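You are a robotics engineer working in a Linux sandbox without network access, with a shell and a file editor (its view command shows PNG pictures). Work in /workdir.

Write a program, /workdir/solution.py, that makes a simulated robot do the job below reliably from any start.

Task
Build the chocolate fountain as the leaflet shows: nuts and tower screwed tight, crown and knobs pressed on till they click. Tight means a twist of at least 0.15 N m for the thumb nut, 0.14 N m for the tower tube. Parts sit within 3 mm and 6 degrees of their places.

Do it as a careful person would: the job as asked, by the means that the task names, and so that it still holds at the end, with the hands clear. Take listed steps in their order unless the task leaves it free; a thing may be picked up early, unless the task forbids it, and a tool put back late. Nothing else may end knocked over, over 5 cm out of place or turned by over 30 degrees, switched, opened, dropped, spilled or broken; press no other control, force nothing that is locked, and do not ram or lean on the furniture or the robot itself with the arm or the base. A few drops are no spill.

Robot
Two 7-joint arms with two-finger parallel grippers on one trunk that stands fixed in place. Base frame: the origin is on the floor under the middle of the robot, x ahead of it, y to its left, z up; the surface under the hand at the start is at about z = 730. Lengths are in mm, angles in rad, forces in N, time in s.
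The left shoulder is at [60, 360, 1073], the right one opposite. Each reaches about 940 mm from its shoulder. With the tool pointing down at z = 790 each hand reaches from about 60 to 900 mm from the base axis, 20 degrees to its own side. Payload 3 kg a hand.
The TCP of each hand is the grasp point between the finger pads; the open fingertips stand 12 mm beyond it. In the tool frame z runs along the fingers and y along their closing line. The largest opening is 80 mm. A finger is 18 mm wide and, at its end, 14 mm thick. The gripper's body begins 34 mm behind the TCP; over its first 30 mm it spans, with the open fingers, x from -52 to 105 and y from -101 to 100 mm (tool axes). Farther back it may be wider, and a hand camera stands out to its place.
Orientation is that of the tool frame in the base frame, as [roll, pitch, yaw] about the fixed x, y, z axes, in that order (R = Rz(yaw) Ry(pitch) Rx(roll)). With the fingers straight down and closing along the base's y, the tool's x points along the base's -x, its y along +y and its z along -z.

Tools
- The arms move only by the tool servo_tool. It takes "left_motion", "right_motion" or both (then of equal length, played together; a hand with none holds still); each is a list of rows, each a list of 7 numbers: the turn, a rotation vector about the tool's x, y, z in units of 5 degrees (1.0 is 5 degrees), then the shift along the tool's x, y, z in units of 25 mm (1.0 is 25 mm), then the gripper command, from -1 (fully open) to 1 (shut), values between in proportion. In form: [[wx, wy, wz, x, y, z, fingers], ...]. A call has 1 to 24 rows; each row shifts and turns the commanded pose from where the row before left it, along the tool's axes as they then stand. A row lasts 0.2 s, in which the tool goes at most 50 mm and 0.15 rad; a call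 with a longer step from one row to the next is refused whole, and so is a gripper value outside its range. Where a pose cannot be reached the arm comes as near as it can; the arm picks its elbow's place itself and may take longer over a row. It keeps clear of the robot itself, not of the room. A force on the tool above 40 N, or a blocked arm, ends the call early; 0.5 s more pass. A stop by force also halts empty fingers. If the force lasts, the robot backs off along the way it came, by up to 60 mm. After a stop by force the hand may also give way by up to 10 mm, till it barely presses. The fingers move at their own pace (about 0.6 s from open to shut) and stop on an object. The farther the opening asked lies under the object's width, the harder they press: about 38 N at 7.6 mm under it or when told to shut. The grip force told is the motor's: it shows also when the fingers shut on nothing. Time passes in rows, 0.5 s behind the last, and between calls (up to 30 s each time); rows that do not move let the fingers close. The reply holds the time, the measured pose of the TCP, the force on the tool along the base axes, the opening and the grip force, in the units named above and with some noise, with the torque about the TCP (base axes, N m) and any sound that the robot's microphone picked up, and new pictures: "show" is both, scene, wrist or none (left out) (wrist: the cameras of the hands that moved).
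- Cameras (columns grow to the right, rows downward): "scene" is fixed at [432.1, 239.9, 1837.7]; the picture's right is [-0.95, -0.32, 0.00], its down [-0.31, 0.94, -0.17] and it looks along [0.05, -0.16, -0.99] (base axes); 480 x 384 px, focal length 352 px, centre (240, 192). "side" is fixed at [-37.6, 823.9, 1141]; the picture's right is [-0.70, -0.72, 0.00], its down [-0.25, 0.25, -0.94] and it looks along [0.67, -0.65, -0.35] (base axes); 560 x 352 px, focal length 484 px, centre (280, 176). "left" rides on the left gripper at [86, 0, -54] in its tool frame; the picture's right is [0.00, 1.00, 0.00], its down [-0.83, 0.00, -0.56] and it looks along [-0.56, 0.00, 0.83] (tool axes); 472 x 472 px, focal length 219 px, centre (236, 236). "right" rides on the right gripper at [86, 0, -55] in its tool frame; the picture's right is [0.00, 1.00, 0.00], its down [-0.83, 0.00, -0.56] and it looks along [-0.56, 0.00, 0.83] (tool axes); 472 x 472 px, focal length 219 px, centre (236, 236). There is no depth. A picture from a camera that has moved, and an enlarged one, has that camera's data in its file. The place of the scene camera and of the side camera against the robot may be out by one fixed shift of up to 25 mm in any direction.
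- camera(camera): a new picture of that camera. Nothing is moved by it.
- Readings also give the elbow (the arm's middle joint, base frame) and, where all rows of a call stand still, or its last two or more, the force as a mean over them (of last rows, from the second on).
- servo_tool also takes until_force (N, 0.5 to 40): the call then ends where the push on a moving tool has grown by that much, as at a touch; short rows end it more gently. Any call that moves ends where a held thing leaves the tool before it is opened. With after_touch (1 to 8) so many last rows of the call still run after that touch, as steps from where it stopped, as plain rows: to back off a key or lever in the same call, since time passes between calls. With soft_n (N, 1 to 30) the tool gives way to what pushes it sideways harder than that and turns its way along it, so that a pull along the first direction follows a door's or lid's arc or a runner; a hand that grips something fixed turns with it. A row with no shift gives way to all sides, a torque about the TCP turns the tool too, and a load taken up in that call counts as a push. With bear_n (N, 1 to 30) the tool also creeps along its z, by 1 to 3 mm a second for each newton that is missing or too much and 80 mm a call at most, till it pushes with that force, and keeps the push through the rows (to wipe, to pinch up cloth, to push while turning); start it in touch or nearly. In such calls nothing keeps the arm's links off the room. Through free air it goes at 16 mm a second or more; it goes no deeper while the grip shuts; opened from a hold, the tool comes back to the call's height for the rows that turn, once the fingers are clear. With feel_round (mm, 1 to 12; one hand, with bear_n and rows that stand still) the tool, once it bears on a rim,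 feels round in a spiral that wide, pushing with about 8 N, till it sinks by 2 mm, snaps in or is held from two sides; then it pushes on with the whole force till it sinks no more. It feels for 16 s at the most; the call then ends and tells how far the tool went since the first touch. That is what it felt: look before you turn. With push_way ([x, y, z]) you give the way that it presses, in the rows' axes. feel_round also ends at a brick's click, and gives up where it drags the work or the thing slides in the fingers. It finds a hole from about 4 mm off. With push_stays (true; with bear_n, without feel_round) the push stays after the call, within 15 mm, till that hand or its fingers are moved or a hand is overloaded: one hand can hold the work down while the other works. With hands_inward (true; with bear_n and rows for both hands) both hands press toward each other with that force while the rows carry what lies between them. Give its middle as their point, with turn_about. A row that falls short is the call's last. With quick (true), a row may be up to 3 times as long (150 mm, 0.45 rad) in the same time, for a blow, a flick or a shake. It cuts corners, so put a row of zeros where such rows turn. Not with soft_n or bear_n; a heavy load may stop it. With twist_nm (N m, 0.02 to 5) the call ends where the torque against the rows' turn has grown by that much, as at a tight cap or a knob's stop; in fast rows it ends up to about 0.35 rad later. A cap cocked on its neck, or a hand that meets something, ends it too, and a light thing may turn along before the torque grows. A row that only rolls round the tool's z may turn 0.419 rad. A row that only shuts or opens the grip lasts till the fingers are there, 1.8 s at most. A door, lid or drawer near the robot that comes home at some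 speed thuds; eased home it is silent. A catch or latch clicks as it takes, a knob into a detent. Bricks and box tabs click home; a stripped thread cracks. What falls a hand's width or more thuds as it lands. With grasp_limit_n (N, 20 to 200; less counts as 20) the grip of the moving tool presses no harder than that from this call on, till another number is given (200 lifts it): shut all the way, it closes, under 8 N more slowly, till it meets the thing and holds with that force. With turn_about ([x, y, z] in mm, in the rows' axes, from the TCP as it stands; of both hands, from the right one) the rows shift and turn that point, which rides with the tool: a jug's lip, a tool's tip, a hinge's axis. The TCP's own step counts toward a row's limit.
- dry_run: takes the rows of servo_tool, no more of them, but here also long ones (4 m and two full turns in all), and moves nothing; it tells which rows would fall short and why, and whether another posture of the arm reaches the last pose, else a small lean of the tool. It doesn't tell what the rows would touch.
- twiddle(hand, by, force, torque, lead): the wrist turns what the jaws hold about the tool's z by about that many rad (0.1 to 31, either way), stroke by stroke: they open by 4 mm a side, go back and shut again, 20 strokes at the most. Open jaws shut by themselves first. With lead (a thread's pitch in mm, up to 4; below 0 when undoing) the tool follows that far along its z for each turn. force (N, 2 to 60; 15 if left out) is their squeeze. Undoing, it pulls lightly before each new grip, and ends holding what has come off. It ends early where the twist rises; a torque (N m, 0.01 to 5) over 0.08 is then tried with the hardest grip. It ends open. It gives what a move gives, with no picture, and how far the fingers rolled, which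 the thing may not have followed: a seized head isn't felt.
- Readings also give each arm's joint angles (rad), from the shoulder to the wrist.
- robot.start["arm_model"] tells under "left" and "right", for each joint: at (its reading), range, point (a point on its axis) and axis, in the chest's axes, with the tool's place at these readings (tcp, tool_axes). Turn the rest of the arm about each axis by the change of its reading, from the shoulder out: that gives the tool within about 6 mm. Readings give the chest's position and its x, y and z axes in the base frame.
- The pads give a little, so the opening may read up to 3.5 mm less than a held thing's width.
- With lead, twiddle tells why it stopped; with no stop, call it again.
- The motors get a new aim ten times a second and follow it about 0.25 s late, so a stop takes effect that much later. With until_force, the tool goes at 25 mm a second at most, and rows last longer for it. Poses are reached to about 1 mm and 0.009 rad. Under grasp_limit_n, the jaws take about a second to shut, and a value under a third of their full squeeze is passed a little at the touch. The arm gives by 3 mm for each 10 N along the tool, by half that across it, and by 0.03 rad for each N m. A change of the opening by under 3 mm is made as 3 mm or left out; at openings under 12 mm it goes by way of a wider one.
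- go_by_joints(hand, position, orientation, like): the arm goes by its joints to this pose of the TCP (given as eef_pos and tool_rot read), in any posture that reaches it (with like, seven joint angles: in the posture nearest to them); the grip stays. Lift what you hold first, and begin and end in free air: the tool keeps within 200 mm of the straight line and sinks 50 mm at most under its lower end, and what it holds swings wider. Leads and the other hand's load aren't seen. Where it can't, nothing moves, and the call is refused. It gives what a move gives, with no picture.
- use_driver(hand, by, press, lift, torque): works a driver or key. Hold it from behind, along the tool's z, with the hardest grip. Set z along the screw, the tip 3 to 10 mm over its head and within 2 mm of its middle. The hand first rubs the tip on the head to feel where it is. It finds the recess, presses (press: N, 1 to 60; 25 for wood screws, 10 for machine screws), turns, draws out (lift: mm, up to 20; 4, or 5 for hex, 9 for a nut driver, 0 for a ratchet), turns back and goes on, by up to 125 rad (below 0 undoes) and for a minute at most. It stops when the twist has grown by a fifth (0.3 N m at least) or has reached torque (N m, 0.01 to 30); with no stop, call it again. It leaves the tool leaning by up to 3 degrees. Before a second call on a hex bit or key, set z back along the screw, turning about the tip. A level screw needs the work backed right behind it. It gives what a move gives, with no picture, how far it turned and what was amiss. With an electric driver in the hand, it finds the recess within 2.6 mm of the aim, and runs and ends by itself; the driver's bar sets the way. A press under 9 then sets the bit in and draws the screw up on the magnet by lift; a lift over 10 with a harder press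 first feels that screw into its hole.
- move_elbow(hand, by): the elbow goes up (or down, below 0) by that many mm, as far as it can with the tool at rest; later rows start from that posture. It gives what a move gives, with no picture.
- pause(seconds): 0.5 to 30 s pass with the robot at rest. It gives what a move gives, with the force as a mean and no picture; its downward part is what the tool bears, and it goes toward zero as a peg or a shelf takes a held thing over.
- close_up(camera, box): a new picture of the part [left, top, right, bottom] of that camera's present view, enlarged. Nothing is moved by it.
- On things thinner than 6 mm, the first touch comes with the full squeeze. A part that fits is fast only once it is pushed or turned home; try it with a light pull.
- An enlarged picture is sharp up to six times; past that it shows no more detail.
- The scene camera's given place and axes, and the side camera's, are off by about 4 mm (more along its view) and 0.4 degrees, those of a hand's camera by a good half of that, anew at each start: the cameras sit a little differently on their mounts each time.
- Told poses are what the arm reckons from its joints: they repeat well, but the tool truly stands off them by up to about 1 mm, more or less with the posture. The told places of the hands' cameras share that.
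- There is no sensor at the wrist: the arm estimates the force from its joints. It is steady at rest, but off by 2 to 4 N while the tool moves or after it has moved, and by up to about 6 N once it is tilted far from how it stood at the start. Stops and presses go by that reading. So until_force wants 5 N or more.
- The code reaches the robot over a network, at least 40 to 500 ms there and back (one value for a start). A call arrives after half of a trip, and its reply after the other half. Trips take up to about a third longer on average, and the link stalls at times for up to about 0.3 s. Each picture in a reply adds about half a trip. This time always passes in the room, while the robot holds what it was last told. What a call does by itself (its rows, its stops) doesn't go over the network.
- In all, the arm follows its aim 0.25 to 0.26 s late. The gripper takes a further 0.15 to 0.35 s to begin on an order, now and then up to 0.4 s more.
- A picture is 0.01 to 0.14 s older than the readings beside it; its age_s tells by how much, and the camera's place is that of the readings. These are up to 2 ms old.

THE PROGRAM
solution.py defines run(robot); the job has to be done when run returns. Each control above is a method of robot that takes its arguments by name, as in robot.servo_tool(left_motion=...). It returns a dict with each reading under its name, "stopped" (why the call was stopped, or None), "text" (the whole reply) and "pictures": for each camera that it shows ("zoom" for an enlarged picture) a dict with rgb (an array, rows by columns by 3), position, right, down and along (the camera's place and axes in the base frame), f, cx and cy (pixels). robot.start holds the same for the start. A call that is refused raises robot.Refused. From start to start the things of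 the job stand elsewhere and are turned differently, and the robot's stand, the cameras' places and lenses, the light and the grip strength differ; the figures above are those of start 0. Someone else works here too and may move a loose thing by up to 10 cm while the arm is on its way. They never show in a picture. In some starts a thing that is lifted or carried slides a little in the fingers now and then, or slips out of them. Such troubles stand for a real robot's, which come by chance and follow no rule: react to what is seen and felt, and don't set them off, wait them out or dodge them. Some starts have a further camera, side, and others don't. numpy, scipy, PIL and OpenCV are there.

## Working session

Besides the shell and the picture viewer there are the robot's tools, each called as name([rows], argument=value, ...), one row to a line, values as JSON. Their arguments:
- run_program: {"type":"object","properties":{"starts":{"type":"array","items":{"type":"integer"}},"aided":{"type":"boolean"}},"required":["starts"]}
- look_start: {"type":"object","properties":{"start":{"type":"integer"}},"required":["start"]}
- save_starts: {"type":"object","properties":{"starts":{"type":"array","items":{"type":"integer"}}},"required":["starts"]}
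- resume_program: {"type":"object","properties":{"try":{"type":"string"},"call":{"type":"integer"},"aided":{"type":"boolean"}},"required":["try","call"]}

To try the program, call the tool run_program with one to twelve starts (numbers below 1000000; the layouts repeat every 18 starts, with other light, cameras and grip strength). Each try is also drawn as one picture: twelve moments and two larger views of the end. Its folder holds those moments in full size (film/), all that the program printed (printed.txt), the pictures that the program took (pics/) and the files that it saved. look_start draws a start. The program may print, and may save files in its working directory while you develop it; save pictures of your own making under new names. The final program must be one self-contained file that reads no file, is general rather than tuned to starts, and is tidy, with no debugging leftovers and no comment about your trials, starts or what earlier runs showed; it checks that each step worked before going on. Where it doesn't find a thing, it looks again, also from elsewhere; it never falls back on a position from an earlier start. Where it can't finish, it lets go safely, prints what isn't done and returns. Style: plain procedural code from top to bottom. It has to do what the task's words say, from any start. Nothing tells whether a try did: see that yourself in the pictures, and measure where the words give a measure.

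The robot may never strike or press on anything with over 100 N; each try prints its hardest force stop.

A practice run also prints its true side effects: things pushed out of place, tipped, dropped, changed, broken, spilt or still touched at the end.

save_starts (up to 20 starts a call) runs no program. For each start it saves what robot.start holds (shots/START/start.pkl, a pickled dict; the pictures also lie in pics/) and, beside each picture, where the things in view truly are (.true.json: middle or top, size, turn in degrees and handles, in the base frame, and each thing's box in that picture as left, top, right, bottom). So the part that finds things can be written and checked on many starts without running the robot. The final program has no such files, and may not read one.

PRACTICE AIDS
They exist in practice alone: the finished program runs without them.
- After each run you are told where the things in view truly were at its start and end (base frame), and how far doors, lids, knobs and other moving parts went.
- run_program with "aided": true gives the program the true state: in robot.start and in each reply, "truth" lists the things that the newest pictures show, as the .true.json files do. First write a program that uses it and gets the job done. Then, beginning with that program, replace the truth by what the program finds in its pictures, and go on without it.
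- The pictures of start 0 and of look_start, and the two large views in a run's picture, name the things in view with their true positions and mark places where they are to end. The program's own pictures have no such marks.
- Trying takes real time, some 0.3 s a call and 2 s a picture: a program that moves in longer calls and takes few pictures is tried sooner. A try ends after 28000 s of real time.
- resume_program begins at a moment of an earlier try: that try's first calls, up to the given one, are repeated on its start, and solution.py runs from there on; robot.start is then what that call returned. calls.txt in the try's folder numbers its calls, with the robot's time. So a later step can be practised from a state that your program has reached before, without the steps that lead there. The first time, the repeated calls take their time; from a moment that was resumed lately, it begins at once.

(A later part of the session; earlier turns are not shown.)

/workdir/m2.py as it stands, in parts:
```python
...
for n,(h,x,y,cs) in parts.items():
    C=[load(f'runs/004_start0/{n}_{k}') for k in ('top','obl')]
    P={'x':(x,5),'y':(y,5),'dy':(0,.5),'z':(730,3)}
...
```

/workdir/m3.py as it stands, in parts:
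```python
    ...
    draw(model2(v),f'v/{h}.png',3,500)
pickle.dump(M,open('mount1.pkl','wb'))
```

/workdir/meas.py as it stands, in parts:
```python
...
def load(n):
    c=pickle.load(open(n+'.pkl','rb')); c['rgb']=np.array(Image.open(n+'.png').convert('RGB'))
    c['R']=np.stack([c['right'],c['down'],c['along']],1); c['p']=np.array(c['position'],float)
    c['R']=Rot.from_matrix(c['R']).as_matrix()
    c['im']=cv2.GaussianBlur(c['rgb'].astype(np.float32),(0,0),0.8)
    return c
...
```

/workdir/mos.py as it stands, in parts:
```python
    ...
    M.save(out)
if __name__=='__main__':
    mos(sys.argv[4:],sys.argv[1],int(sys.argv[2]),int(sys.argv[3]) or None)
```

View /workdir/v/a.png

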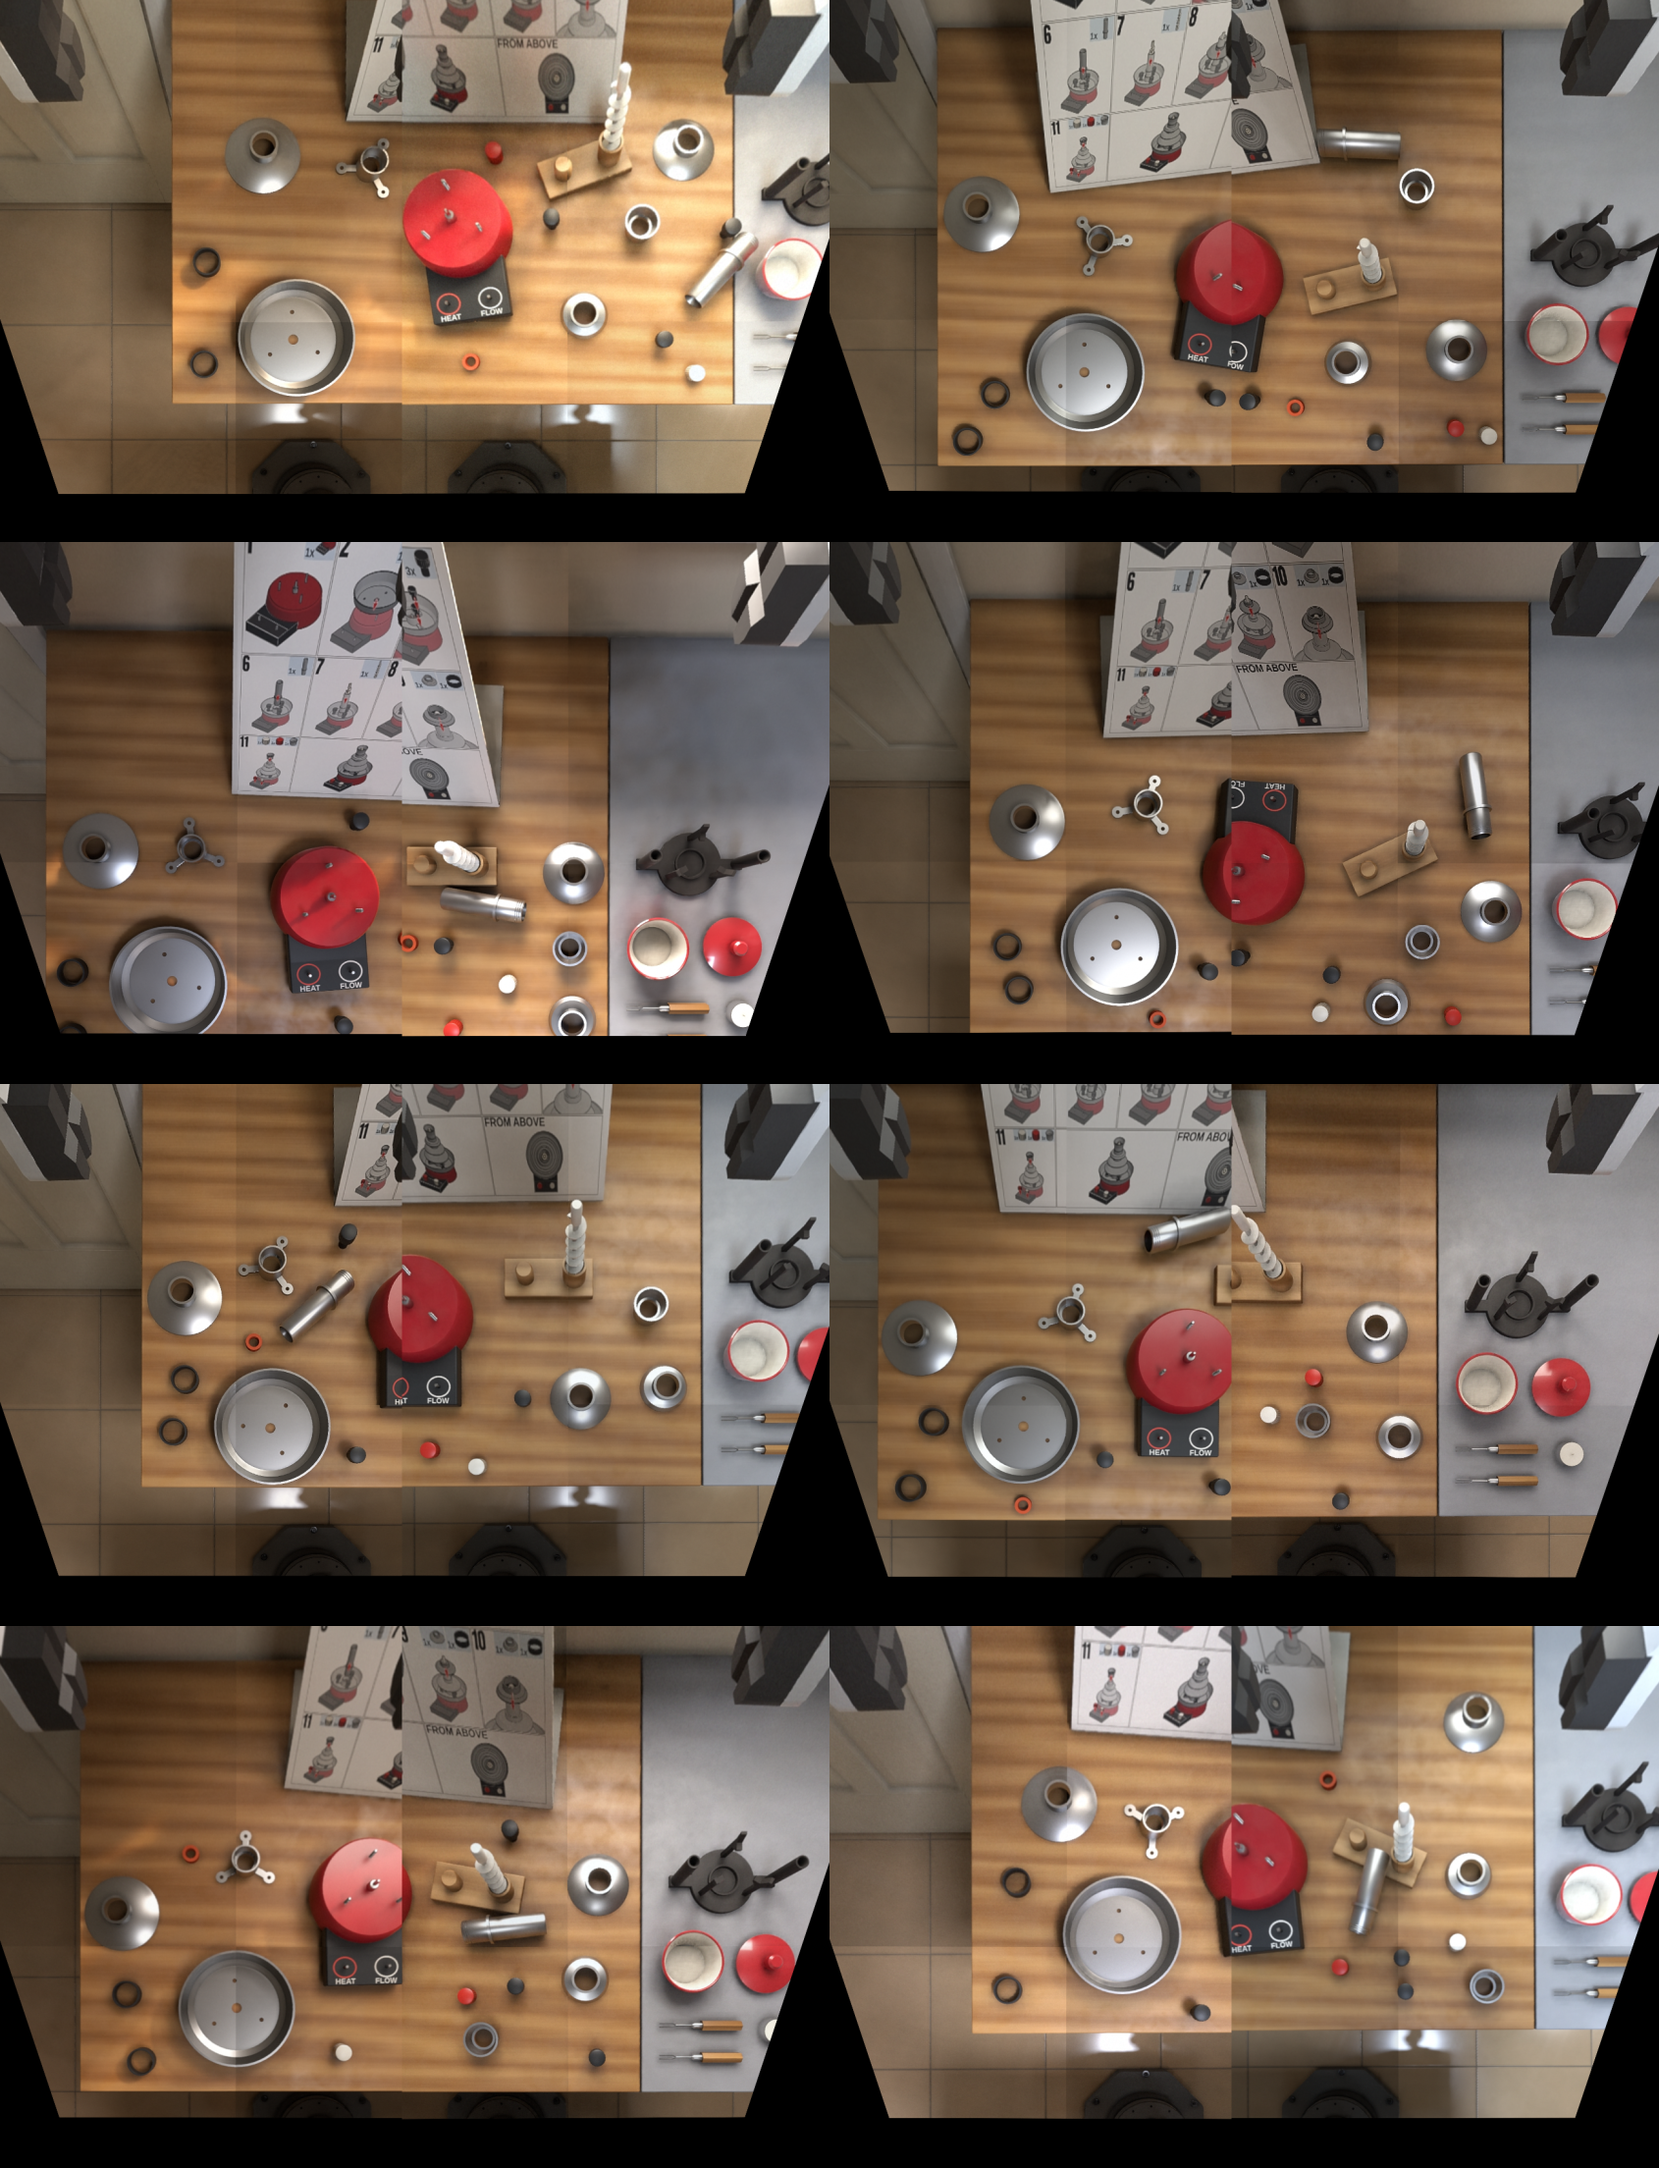

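```bash
mkdir -p /workdir/src; cd /workdir; cat > src/20_vision.py <<'E'
# ---------------------------------------------------------------- pictures

def camera_from(picture, hand):
    """A picture with its camera's place, put right by what is known of the mount."""
    told = np.column_stack([picture["right"], picture["down"], picture["along"]])
    camera = {"rgb": picture["rgb"].astype(np.float32), "f": picture["f"], "hand": hand,
              "centre": np.array([picture["cx"], picture["cy"]], float),
              "told": (np.array(picture["position"], float), Rotation.from_matrix(told).as_matrix())}
    return remounted(camera, MOUNT[hand])


def remounted(camera, mount):
    at, axes = camera["told"]
    return dict(camera, at=at + axes @ mount[:3], axes=axes @ turn(mount[3:]))


def project(camera, points):
    local = (points - camera["at"]) @ camera["axes"]
    return local[..., :2] / np.maximum(local[..., 2:], 1.0) * camera["f"] + camera["centre"]


def sample(image, pixels):
    pixels = (pixels - 0.5).astype(np.float32)
    return cv2.remap(image, pixels[..., 0], pixels[..., 1], cv2.INTER_LINEAR, borderMode=cv2.BORDER_REPLICATE)


def in_picture(camera, pixels):
    return np.all((pixels > 2) & (pixels < np.array(camera["rgb"].shape[1::-1]) - 2), axis=-1)


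def behind_fingers(camera, points):
    """Which points the camera's own fingers or palm hide."""
    at, axes, opening = camera["tool"]
    eye = (camera["at"] - at) @ axes
    ray = (points - at) @ axes - eye
    ray = np.where(abs(ray) < 1e-6, 1e-6, ray)
    half = opening / 2
    boxes = [((-24, -104, -115), (24, 104, -36))]
    for side in (-1, 1):
        for z0, z1, inner, outer in ((-12, 11, -0.5, 15.5), (-24, -12, 7, 23), (-37, -24, 7, 28)):
            ys = sorted((side * (half + inner), side * (half + outer)))
            boxes.append(((-11, ys[0], z0), (11, ys[1], z1)))
    hidden = np.zeros(points.shape[:-1], bool)
    for low, high in boxes:
        a, b = (np.array(low) - eye) / ray, (np.array(high) - eye) / ray
        enter, leave = np.minimum(a, b).max(-1), np.maximum(a, b).min(-1)
        hidden |= (enter < leave) & (enter < 1) & (leave > 0)
    return hidden


def overhead(camera, middle, half, step):
    """The picture redrawn as if the camera looked straight down, at `step` mm a pixel, with its edges."""
    size = np.ceil(2 * np.broadcast_to(half, 2) / step).astype(int)
    xs, ys = (middle[k] + (np.arange(size[k]) + 0.5 - size[k] / 2) * step for k in (0, 1))
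    grid = np.stack(np.broadcast_arrays(xs[:, None], ys[None, :], middle[2]), -1)
    pixels = project(camera, grid)
    shrink = step * camera["f"] / np.linalg.norm(middle - camera["at"])
    rgb = sample(cv2.GaussianBlur(camera["rgb"], (0, 0), max(0.5, 0.4 * shrink)), pixels)
    seen = in_picture(camera, pixels) & ~behind_fingers(camera, grid)
    light = cv2.GaussianBlur(np.log(rgb + 25), (0, 0), 0.7)
    gx, gy = cv2.Sobel(light, -1, 0, 1, scale=0.125), cv2.Sobel(light, -1, 1, 0, scale=0.125)
    cos2, sin2 = (gx * gx - gy * gy).sum(2), 2 * (gx * gy).sum(2)
    power, angle = np.hypot(cos2, sin2), np.arctan2(sin2, cos2) / 2
    index = np.stack(np.meshgrid(np.arange(size[1]), np.arange(size[0])), -1) + 0.5
    across = np.stack([np.sin(angle), np.cos(angle)], -1)
    ridge = seen & (power >= sample(power, index + across)) & (power >= sample(power, index - across))
    weight = ridge / (power + 0.025 ** 2)
    edges = cv2.GaussianBlur(np.stack([cos2 * weight, sin2 * weight], -1).astype(np.float32), (0, 0), 0.9) * 2.4
    return {"rgb": rgb, "seen": seen, "edges": edges, "xs": xs, "ys": ys, "z": middle[2], "step": step, "at": camera["at"]}


def gather(view, image, point, xs, ys):
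    """The values of an overhead image at `point`, shifted by each of xs (rows) and ys (columns)."""
    at = view["at"]
    scale = (at[2] - view["z"]) / (at[2] - point[2])
    picks, inside = [], []
    for k, (shifts, line) in enumerate(((xs, view["xs"]), (ys, view["ys"]))):
        index = np.rint((at[k] + (shifts + point[k] - at[k]) * scale - line[0]) / view["step"]).astype(int)
        picks.append(np.clip(index, 0, len(line) - 1))
        inside.append(index == picks[-1])
    values = image[picks[0]][:, picks[1]].astype(np.float32)
    values[~inside[0]] = 0
    values[:, ~inside[1]] = 0
    return values


def outline(rings, spacing=1.5, most=72):
    """Points and tangents of level circles (x, y, z, radius)."""
    points, tangents = [], []
    for x, y, z, radius in rings:
        count = int(np.clip(2 * np.pi * radius / spacing, 16, most))
        angles = (np.arange(count) + 0.37) * 2 * np.pi / count
        out = np.column_stack([np.cos(angles), np.sin(angles), np.zeros(count)])
        points.append(out * radius + (x, y, z))
        tangents.append(np.cross(UP, out))
    return np.vstack(points), np.vstack(tangents)


def edge_score(view, points, tangents, xs, ys):
    """How well the outline lies on edges, from 0 to 1, for each shift."""
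    total = np.zeros((len(xs), len(ys)), np.float32)
    for point, tangent in zip(points, tangents):
        double = 2 * np.arctan2(tangent[1], tangent[0])
        total -= gather(view, view["edges"], point, xs, ys) @ np.float32([np.cos(double), np.sin(double)])
    return total / len(points)


def nearest_edges(camera, points, tangents, reach):
    """For each outline point the nearest clear edge within `reach` mm: its pixel, its normal, and if there is one."""
    if "light" not in camera:
        camera["light"] = cv2.GaussianBlur(np.sqrt(camera["rgb"] + 10), (0, 0), 1.0)
    pixels = project(camera, points)
    along = project(camera, points + 0.1 * tangents) - pixels
    along /= np.linalg.norm(along, axis=1, keepdims=True) + 1e-9
    normals = along[:, ::-1] * (1, -1)
    depth = (points - camera["at"]) @ camera["axes"][:, 2]
    span = max(2.0, reach * camera["f"] / np.median(depth))
    steps = np.arange(-np.ceil(span) - 1, np.ceil(span) + 1.1, 0.5)
    line = pixels[:, None] + steps[None, :, None] * normals[:, None]
    profile = sum(sample(camera["light"], line + k * along[:, None]) for k in (-1, 0, 1)) / 3
    slope = np.linalg.norm(profile[:, 2:] - profile[:, :-2], axis=2)
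    steps = steps[1:-1]
    middle = slope[:, 1:-1]
    peaks = (middle >= slope[:, :-2]) & (middle > slope[:, 2:])
    merit = peaks * np.minimum(middle, 0.5 * slope.max(1, keepdims=True)) * np.exp(-0.7 * (steps[1:-1] / span) ** 2)
    best, row = merit.argmax(1) + 1, np.arange(len(points))
    before, top, after = slope[row, best - 1], slope[row, best], slope[row, best + 1]
    offset = steps[best] + 0.25 * (before - after) / np.minimum(before - 2 * top + after, -1e-6)
    seen = in_picture(camera, pixels) & ~behind_fingers(camera, points)
    found = seen & (merit.max(1) > 0) & (top > 0.15)
    return pixels + normals * offset[:, None], normals, found, seen


def refine(scene, guess, spread, reaches=(1.0, 0.7, 0.5, 0.4)):
    """Fit numbers so that the outlines which scene(numbers) gives lie on the pictures' edges.

    scene returns (camera, points, tangents) for each picture; `spread` tells how far each number may be off.
    Returns the numbers and the share of the visible outline that then lies on an edge."""
    guess, spread = np.array(guess, float), np.array(spread, float)
    change = np.zeros(len(guess))
    for reach in reaches:
        edges = [nearest_edges(*part, reach) for part in scene(guess + change * spread)]

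        def misses(change):
            return np.concatenate([((project(camera, points) - at) * normals).sum(1)[found]
                                   for (camera, points, _), (at, normals, found, _)
                                   in zip(scene(guess + change * spread), edges)])

        for _ in range(3):
            miss = misses(change)
            if len(miss) < 12:
                return guess, 0.0
            slopes = np.column_stack([(misses(change + 1e-3 * unit) - miss) * 1e3 for unit in np.eye(len(guess))])
            weights = 1 / (1 + (miss / max(0.4, 1.5 * np.median(abs(miss)))) ** 2) ** 2
            normal = slopes.T @ (slopes * weights[:, None]) + 4 * np.eye(len(guess))
            change -= np.linalg.solve(normal, slopes.T @ (weights * miss) + 4 * change)
    seen = sum(part[3].sum() for part in edges)
    return guess + change * spread, float((abs(misses(change)) < 1.0).sum() / max(seen, 1))


def placed(shape, at, axes):
    return shape[0] @ axes.T + at, shape[1] @ axes.T
E
cat > src/00_head.py <<'E'
"""Build the chocolate fountain as its leaflet shows. Lengths are in mm, in the robot's base frame."""
import cv2
import numpy as np
from scipy.spatial.transform import Rotation

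HANDS = ("left", "right")
UP = np.array([0.0, 0.0, 1.0])
MOUNT = {hand: np.zeros(6) for hand in HANDS}


def turn(vector):
    return Rotation.from_rotvec(vector).as_matrix()


def spin(angle):
    return turn(UP * angle)


E
cat > t1.py <<'E'
import pickle,time
exec(open('src/00_head.py').read()+open('src/20_vision.py').read())
from PIL import Image
MOUNT.update(pickle.load(open('mount1.pkl','rb')))
def ld(n,h):
    p=pickle.load(open(n+'.pkl','rb')); p['rgb']=np.array(Image.open(n+'.png').convert('RGB'))
    c=camera_from(p,h); A=c['told'][1]
    R=A@np.array([[0,1,0],[-0.8275,0,-0.5615],[-0.5615,0,0.8275]])
    c['tool']=(c['told'][0]-R@[86,0,-54.5],R,80); return c
def three(R,z,r): return [(R*np.cos(a),R*np.sin(a),z,r) for a in (0,2.0944,-2.0944)]
def show(items,out,cols=4,size=472):
    L=[]
    for c,P in items:
        im=cv2.resize(c['rgb'][...,::-1].astype(np.uint8),None,fx=2,fy=2)
        for q in project(c,P)*2:
            if abs(q).max()<3000: cv2.circle(im,(int(q[0]),int(q[1])),2,(0,255,0),-1)
        L.append(cv2.resize(im,(size,size),interpolation=cv2.INTER_AREA))
    while len(L)%cols: L.append(L[0]*0)
    cv2.imwrite(out,np.vstack([np.hstack(L[i:i+cols]) for i in range(0,len(L),cols)]))
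if __name__=='__main__':
  parts={
  'seal':('left',808,211,[(13,9),(8.4,9)],[]),
  'sleeve':('left',581,494,[(21.5,14),(19,14)],[]),
  'foot':('left',747,308,[(21.5,23),(19,23)],[(3,4),(8.3,4)]),
  'large':('left',717,490,[(21.5,27),(18,27),(60,2)],[]),
  'medium':('right',731,-229,[(21.5,25),(18,25),(49,2)],[]),
  'small':('right',483,-222,[(21.5,23),(18,23),(38,2),(33,8.7)],[]),
  'crown':('right',447,-18,[(26,30),(23,30),(17.7,18),(14,18)],[]),
  'nut':('left',482,239,[(12.5,29)],[]),
  'knob':('right',490,59,[(12.5,17)],[]),
  'basin':('left',546,359,[(88,32),(85,32),(77.5,10),(68,3),(8,3)],[(3.5,3)]),
  }
  items=[]
  for n,(h,x,y,cs,off) in parts.items():
    C=[ld(f'runs/004_start0/{n}_{k}',h) for k in ('top','obl')]
    t=time.time()
    v=overhead(C[0],np.array([x,y,731+cs[0][1]]),max(c[0] for c in cs)+40,0.5)
    xs,ys=x+np.arange(-20,20,.5),y+np.arange(-20,20,.5)
    P,T=outline([(0,0,z,r) for r,z in cs],most=40)
    s=edge_score(v,P+[0,0,731],T,xs,ys); i,j=np.unravel_index(s.argmax(),s.shape); x,y=xs[i],ys[j]; yaw=0
    if off:
        P,T=outline([q for r,z in off for q in three(44,z,r)])
        A=np.radians(np.arange(0,120,1.)); sc=[edge_score(v,*placed((P,T),[x,y,731],spin(a)),np.zeros(1),np.zeros(1))[0,0] for a in A]; yaw=A[np.argmax(sc)]; print('yaw',np.degrees(yaw),max(sc))
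    allc=cs+off
    def scene(q):
        rings=[(0,0,z+q[7+2*k],r+q[6+2*k]) for k,(r,z) in enumerate(cs)]+[w for k,(r,z) in enumerate(off) for w in three(44+q[5],z+q[7+2*(k+len(cs))],r+q[6+2*(k+len(cs))])]
        sh=outline(rings,spacing=1e-3)
        return [(c,*placed(sh,q[:3]+[0,q[4]*k,0],spin(q[3]))) for k,c in enumerate(C)]
    q,f=refine(scene,[x,y,731,yaw,0,0]+[0]*2*len(allc),[2,2,2,.02,.5,1e-4]+[1e-4]*2*len(allc),(2,1.5,1,.7,.5))
    q,f2=refine(scene,q,[2,2,1e-4,.02,.5,1]+[1]*2*len(allc))
    print(n,round(s.max(),2),q[:6].round(2),round(f,2),round(f2,2),[(round(r+q[6+2*k],2).item(),round(z+q[7+2*k],2).item()) for k,(r,z) in enumerate(allc)],round(time.time()-t,1))
    if n in('seal','sleeve','foot','basin'): items+=[(c,P) for c,P,T in scene(q)]
  show(items,'v/a.png',4,400)
E
python3 t1.py
```

```text
seal 0.95 [ 8.1106e+02  2.1078e+02  7.2983e+02 -0.0000e+00  5.6000e-01  0.0000e+00] 0.49 0.99 [(13.21, 8.16), (8.66, 8.19)] 0.1
sleeve 0.9 [ 5.8309e+02  4.9338e+02  7.3088e+02 -0.0000e+00  6.6000e-01  0.0000e+00] 0.57 0.97 [(21.63, 13.71), (19.26, 13.72)] 0.1
yaw 51.0 0.4841097
foot 0.87 [7.4437e+02 3.1800e+02 7.3188e+02 9.0000e-01 2.3000e-01 1.0000e-01] 0.56 0.91 [(21.56, 22.92), (19.15, 22.94), (3.16, 3.87), (9.01, 3.84)] 0.8
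large 0.8 [ 7.1841e+02  4.8983e+02  7.3149e+02 -0.0000e+00  8.0000e-02  0.0000e+00] 0.76 0.97 [(21.62, 26.85), (17.98, 26.87), (60.32, 2.05)] 0.2
medium 0.8 [ 7.3123e+02 -2.2968e+02  7.3143e+02 -0.0000e+00  3.2000e-01  0.0000e+00] 0.63 0.86 [(21.57, 24.64), (17.9, 24.48), (49.31, 1.61)] 0.2
small 0.72 [ 4.8370e+02 -2.2257e+02  7.3078e+02 -0.0000e+00  1.4000e-01  0.0000e+00] 0.42 0.79 [(21.64, 22.87), (17.98, 22.87), (38.34, 1.87), (33.33, 8.44)] 0.2
crown 0.98 [ 4.4788e+02 -1.8540e+01  7.3104e+02 -0.0000e+00 -1.8000e-01  0.0000e+00] 0.55 0.72 [(26.18, 29.88), (22.99, 29.55), (17.76, 18.15), (14.08, 17.85)] 0.3
nut 0.86 [ 4.8347e+02  2.3868e+02  7.3066e+02 -0.0000e+00  2.0000e-01  0.0000e+00] 0.87 0.89 [(12.56, 28.97)] 0.1
knob 0.94 [ 4.9135e+02  5.7890e+01  7.3118e+02 -0.0000e+00  2.2000e-01  0.0000e+00] 0.73 0.9 [(12.6, 16.81)] 0.1
yaw 0.0 0.89268523
basin 0.73 [5.4791e+02 3.5885e+02 7.3147e+02 1.0000e-02 4.3000e-01 3.4000e-01] 0.72 0.97 [(88.62, 31.36), (85.47, 31.37), (77.97, 9.73), (68.4, 2.28), (8.13, 2.1), (3.42, 2.11)] 1.1
```

```bash
cd /workdir; cat > t2.py <<'E'
from t1 import *
import json,glob
from scipy import ndimage
for h in HANDS: MOUNT[h][:]=0
def truth(s):
    th={}
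    for f in glob.glob(f'shots/{s%18}/pics/*.true.json'):
        for t in json.load(open(f))['things']: th[(t['name'],tuple(t['centre']))]=t
    return list(th.values())
def survey_cam(s,h):
    T=pickle.load(open(f'runs/008_start{s}/survey.pkl','rb'))[h]
    p=dict(T[0],rgb=np.vstack([np.hstack([T[0]['rgb'],T[1]['rgb']]),np.hstack([T[2]['rgb'],T[3]['rgb']])]))
    c=camera_from(p,h); A=c['told'][1]
    R=A@np.array([[0,1,0],[-0.8275,0,-0.5615],[-0.5615,0,0.8275]])
    c['tool']=(c['told'][0]-R@[86,0,-54.5],R,80); return c
K={'seal':('shaft seal',[(13.1,9),(8.6,9)],(10.8,9),13),
'sleeve':('spacer sleeve',[(21.5,14),(19.1,14)],(20.3,14),22),
'foot':('tower foot',[(21.5,23),(19.1,23)],(20.3,23),22),
'large':('large tier',[(21.5,27),(17.9,27),(60,2)],(42,9),60),
'medium':('medium tier',[(21.5,25),(17.9,25),(49,2)],(35,9),49),
'small':('small tier',[(21.5,23),(17.9,23),(38,2),(33,8.6)],(27,11),38),
'crown':('crown',[(26,30),(22.9,30),(14,18)],(24.5,30),26),
'nut':('thumb nut',[(12.5,29)],(7,30),13),
'heat':('heat knob',[(12.5,17)],(7,18),13),
'basin':('fountain basin',[(88,32),(85,32),(68,3),(8.1,3)],(55,3),88),
'base':('fountain base',[(70,50)],(58,50),80)}
def feat(rgb):
    l=np.log(rgb+8); return np.stack([l[...,0]-l[...,1],l[...,1]-l[...,2],l[...,1]],-1)
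if __name__=='__main__':
  res={k:[] for k in K}; fal={k:[] for k in K}
  for s in (1,2,4,7,9,11,13,16):
    tr=truth(s)
    for h,y0 in (('left',290),('right',-230)):
        c=survey_cam(s,h); t=time.time()
        v=overhead(c,np.array([660,y0,745.]),(420,400),1.0)
        xs,ys=np.arange(280,1000,1.5),y0+np.arange(-330,330,1.5)
        F=feat(v['rgb']); w=(F[...,0]>0.2)&(F[...,0]<0.6)&(F[...,1]>0.35)&v['seen']; wood=np.median(F[w],0)
        print(s,h,wood.round(2),end=' ')
        for k,(nm,cs,pr,rad) in K.items():
            P,T=outline([(0,0,z+730,r) for r,z in cs],most=24)
            sc=edge_score(v,P,T,xs,ys)
            pk=np.argwhere((sc==ndimage.maximum_filter(sc,15))&(sc>0.3))
            pos=[np.array(t['centre'][:2]) for t in tr if t['name']==nm or (k=='nut' and t['name']=='heat knob') or (k=='heat' and t['name']=='thumb nut')]
            for i,j in pk:
                X=np.array([xs[i],ys[j],730])
                col=np.median(feat(sample(c['rgb'],project(c,outline([(0,0,pr[1],pr[0])])[0]+X)[None]))[0],0)
                sur=feat(sample(c['rgb'],project(c,outline([(0,0,0,rad+22)])[0]+X)[None]))[0]
                isw=(abs(sur[:,0]-wood[0])<0.17)&(sur[:,1]>wood[1]-0.28)
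                L=np.median(sur[isw,2]) if isw.any() else wood[2]
                rec=[s,sc[i,j],col[0]-wood[0],col[1]-wood[1],col[2]-L,isw.mean(),X[0],X[1]]
                d=[np.linalg.norm(X[:2]-p) for p in pos]; tol={'foot':16,'base':38}.get(k,9)
                if min(d)<tol:
                    if k not in('nut','heat') or any(t['name']==nm and np.linalg.norm(X[:2]-t['centre'][:2])<9 for t in tr): res[k].append(rec)
                elif isw.mean()>0.3: fal[k].append(rec)
    print(round(time.time()-t,1))
  np.set_printoptions(precision=2,suppress=True,linewidth=200)
  for k in K:
    a=np.array(res[k]); print(k,len(a),'min',a.min(0)[1:6],'max',a.max(0)[1:6],'scores',np.sort(a[:,1])[:6])
    f=np.array(fal[k])
    if len(f): print(f[np.argsort(-f[:,1])[:(12 if k=='nut' else 3)]])
E
python3 t2.py
```

```text
1 left [0.32 0.44 4.68] 1 right [0.28 0.43 5.  ] 2.2
2 left [0.29 0.41 4.69] 2 right [0.3  0.39 4.66] 2.2
4 left [0.32 0.37 4.28] 4 right [0.32 0.39 4.69] 2.4
7 left [0.3  0.41 4.54] 7 right [0.31 0.39 4.54] 2.2
9 left [0.31 0.41 4.64] 9 right [0.28 0.39 4.71] 2.8
11 left [0.29 0.4  4.56] 11 right [0.31 0.4  4.69] 2.9
13 left [0.35 0.44 4.53] 13 right [0.32 0.41 4.78] 2.2
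16 left [0.3  0.37 4.81] 16 right [0.26 0.37 4.82] 2.3
seal 9 min [ 0.69  0.35 -0.08 -0.35  0.88] max [ 0.91  0.51  0.04 -0.21  1.  ] scores [0.69 0.72 0.75 0.76 0.79 0.81]
[[   1.      0.55   -0.03   -0.08   -0.67    0.76  821.5    78.5 ]
 [  13.      0.54   -0.3    -0.39   -0.76    1.    404.5  -275.  ]
 [   9.      0.52   -0.02   -0.04   -0.15    0.93  790.    278.  ]]
sleeve 15 min [ 0.57 -0.28 -0.42 -0.8   0.9 ] max [ 0.76 -0.07 -0.16 -0.62  1.  ] scores [0.57 0.58 0.6  0.61 0.64 0.65]
[[  9.     0.86  -0.25  -0.35   0.47   0.83 803.5  234.5 ]
 [  2.     0.79  -0.26  -0.34   0.36   0.86 704.5  236.  ]
 [  7.     0.75  -0.28  -0.37   0.69   0.83 670.   162.5 ]]
foot 9 min [ 0.61 -0.3  -0.37  0.12  0.79] max [ 0.87 -0.21 -0.31  0.77  0.85] scores [0.61 0.64 0.68 0.69 0.72 0.76]
[[  1.     0.73  -0.2   -0.34  -0.61   1.   509.5  339.5 ]
 [  2.     0.73  -0.26  -0.38  -0.74   1.   391.   441.5 ]
 [  7.     0.72  -0.25  -0.39  -0.7    1.   382.   362.  ]]
large 8 min [ 0.69 -0.26 -0.34 -0.14  0.89] max [ 0.88 -0.23 -0.3   0.05  1.  ] scores [0.69 0.71 0.75 0.77 0.78 0.79]
[[   9.      0.55   -0.02   -0.05   -0.01    0.9   796.    234.5 ]
 [   2.      0.55   -0.25   -0.34   -0.07    0.88  532.   -323.  ]
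 [   4.      0.55   -0.27   -0.37    0.03    0.74  562.   -239.  ]]
medium 8 min [ 0.6  -0.3  -0.39 -0.05  0.78] max [ 0.79 -0.25 -0.35  0.24  1.  ] scores [0.6  0.66 0.72 0.74 0.77 0.78]
[[  1.     0.56  -0.02  -0.03  -0.11   1.   820.    80.  ]
 [  7.     0.56  -0.26  -0.34  -0.04   1.   644.5  353.  ]
 [ 16.     0.56  -0.04  -0.08  -0.09   1.   770.5  152.  ]]
small 8 min [ 0.61 -0.32 -0.42 -0.09  0.78] max [ 0.88 -0.27 -0.37  0.45  1.  ] scores [0.61 0.68 0.7  0.78 0.82 0.85]
[[   1.      0.47   -0.22   -0.3     0.05    0.57  845.5   248.  ]
 [   2.      0.46   -0.25   -0.32    0.14    0.54  751.    426.5 ]
 [   7.      0.46   -0.08   -0.19   -0.23    1.    454.   -263.  ]]
crown 8 min [ 0.62 -0.32 -0.45  0.1   1.  ] max [ 0.96 -0.27 -0.38  0.85  1.  ] scores [0.62 0.7  0.73 0.77 0.8  0.83]
[[   2.      0.51   -0.01   -0.02   -0.23    1.    394.    441.5 ]
 [   7.      0.51   -0.29   -0.41   -0.09    1.    355.   -209.  ]
 [   2.      0.49   -0.01   -0.04   -0.3     1.    466.    399.5 ]]
nut 30 min [ 0.34 -0.34 -0.44 -0.68  0.56] max [ 0.95 -0.22 -0.31 -0.33  1.  ] scores [0.34 0.41 0.72 0.74 0.74 0.77]
[[   2.      0.98    0.53    0.08   -0.96    1.    443.5   -75.5 ]
 [  13.      0.95   -0.3    -0.36    0.51    1.    415.    128.  ]
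 [   9.      0.92    0.61    0.02   -0.91    1.    670.    263.  ]
 [   9.      0.92   -0.28   -0.36    0.62    1.    481.    -92.  ]
 [  11.      0.92   -0.28   -0.36    0.61    0.92  560.5   -35.  ]
 [  11.      0.9     0.5     0.05   -0.74    0.86  422.5   354.5 ]
 [  16.      0.89    0.51   -0.03   -0.72    1.    827.5  -125.  ]
 [   7.      0.89   -0.28   -0.37    0.62    1.    347.5  -113.  ]
 [   2.      0.88   -0.26   -0.33    0.59    0.79  400.   -368.  ]
 [  13.      0.88    0.53    0.13   -0.79    1.    715.    359.  ]
 [   4.      0.87    0.54    0.04   -0.74    0.9   452.5    11.5 ]
 [  16.      0.86   -0.26   -0.37    0.57    1.    581.5  -320.  ]]
heat 9 min [ 0.59  0.7  -0.32 -0.67  0.9 ] max [ 0.92  0.86 -0.23 -0.4   1.  ] scores [0.59 0.78 0.8  0.81 0.83 0.85]
[[  9.     1.01   0.59   0.06  -0.87   1.   674.5  263.  ]
 [ 13.     0.98   0.55   0.12  -0.84   1.   721.   360.5 ]
 [ 11.     0.97  -0.28  -0.36   0.63   1.   562.   -30.5 ]]
basin 8 min [ 0.63 -0.33 -0.45  0.11  0.83] max [ 0.87 -0.27 -0.38  0.57  1.  ] scores [0.63 0.74 0.8  0.81 0.81 0.83]
base 19 min [ 0.3   0.26 -0.52 -1.05  0.46] max [ 0.85  1.09 -0.38  0.06  0.79] scores [0.3  0.34 0.34 0.34 0.34 0.38]
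[[  9.     0.88  -0.29  -0.41   0.36   0.69 538.   240.5 ]
 [ 13.     0.76  -0.3   -0.4    0.24   1.   482.5  290.  ]
 [  7.     0.6   -0.3   -0.42   0.63   0.68 452.5  216.5 ]]
```

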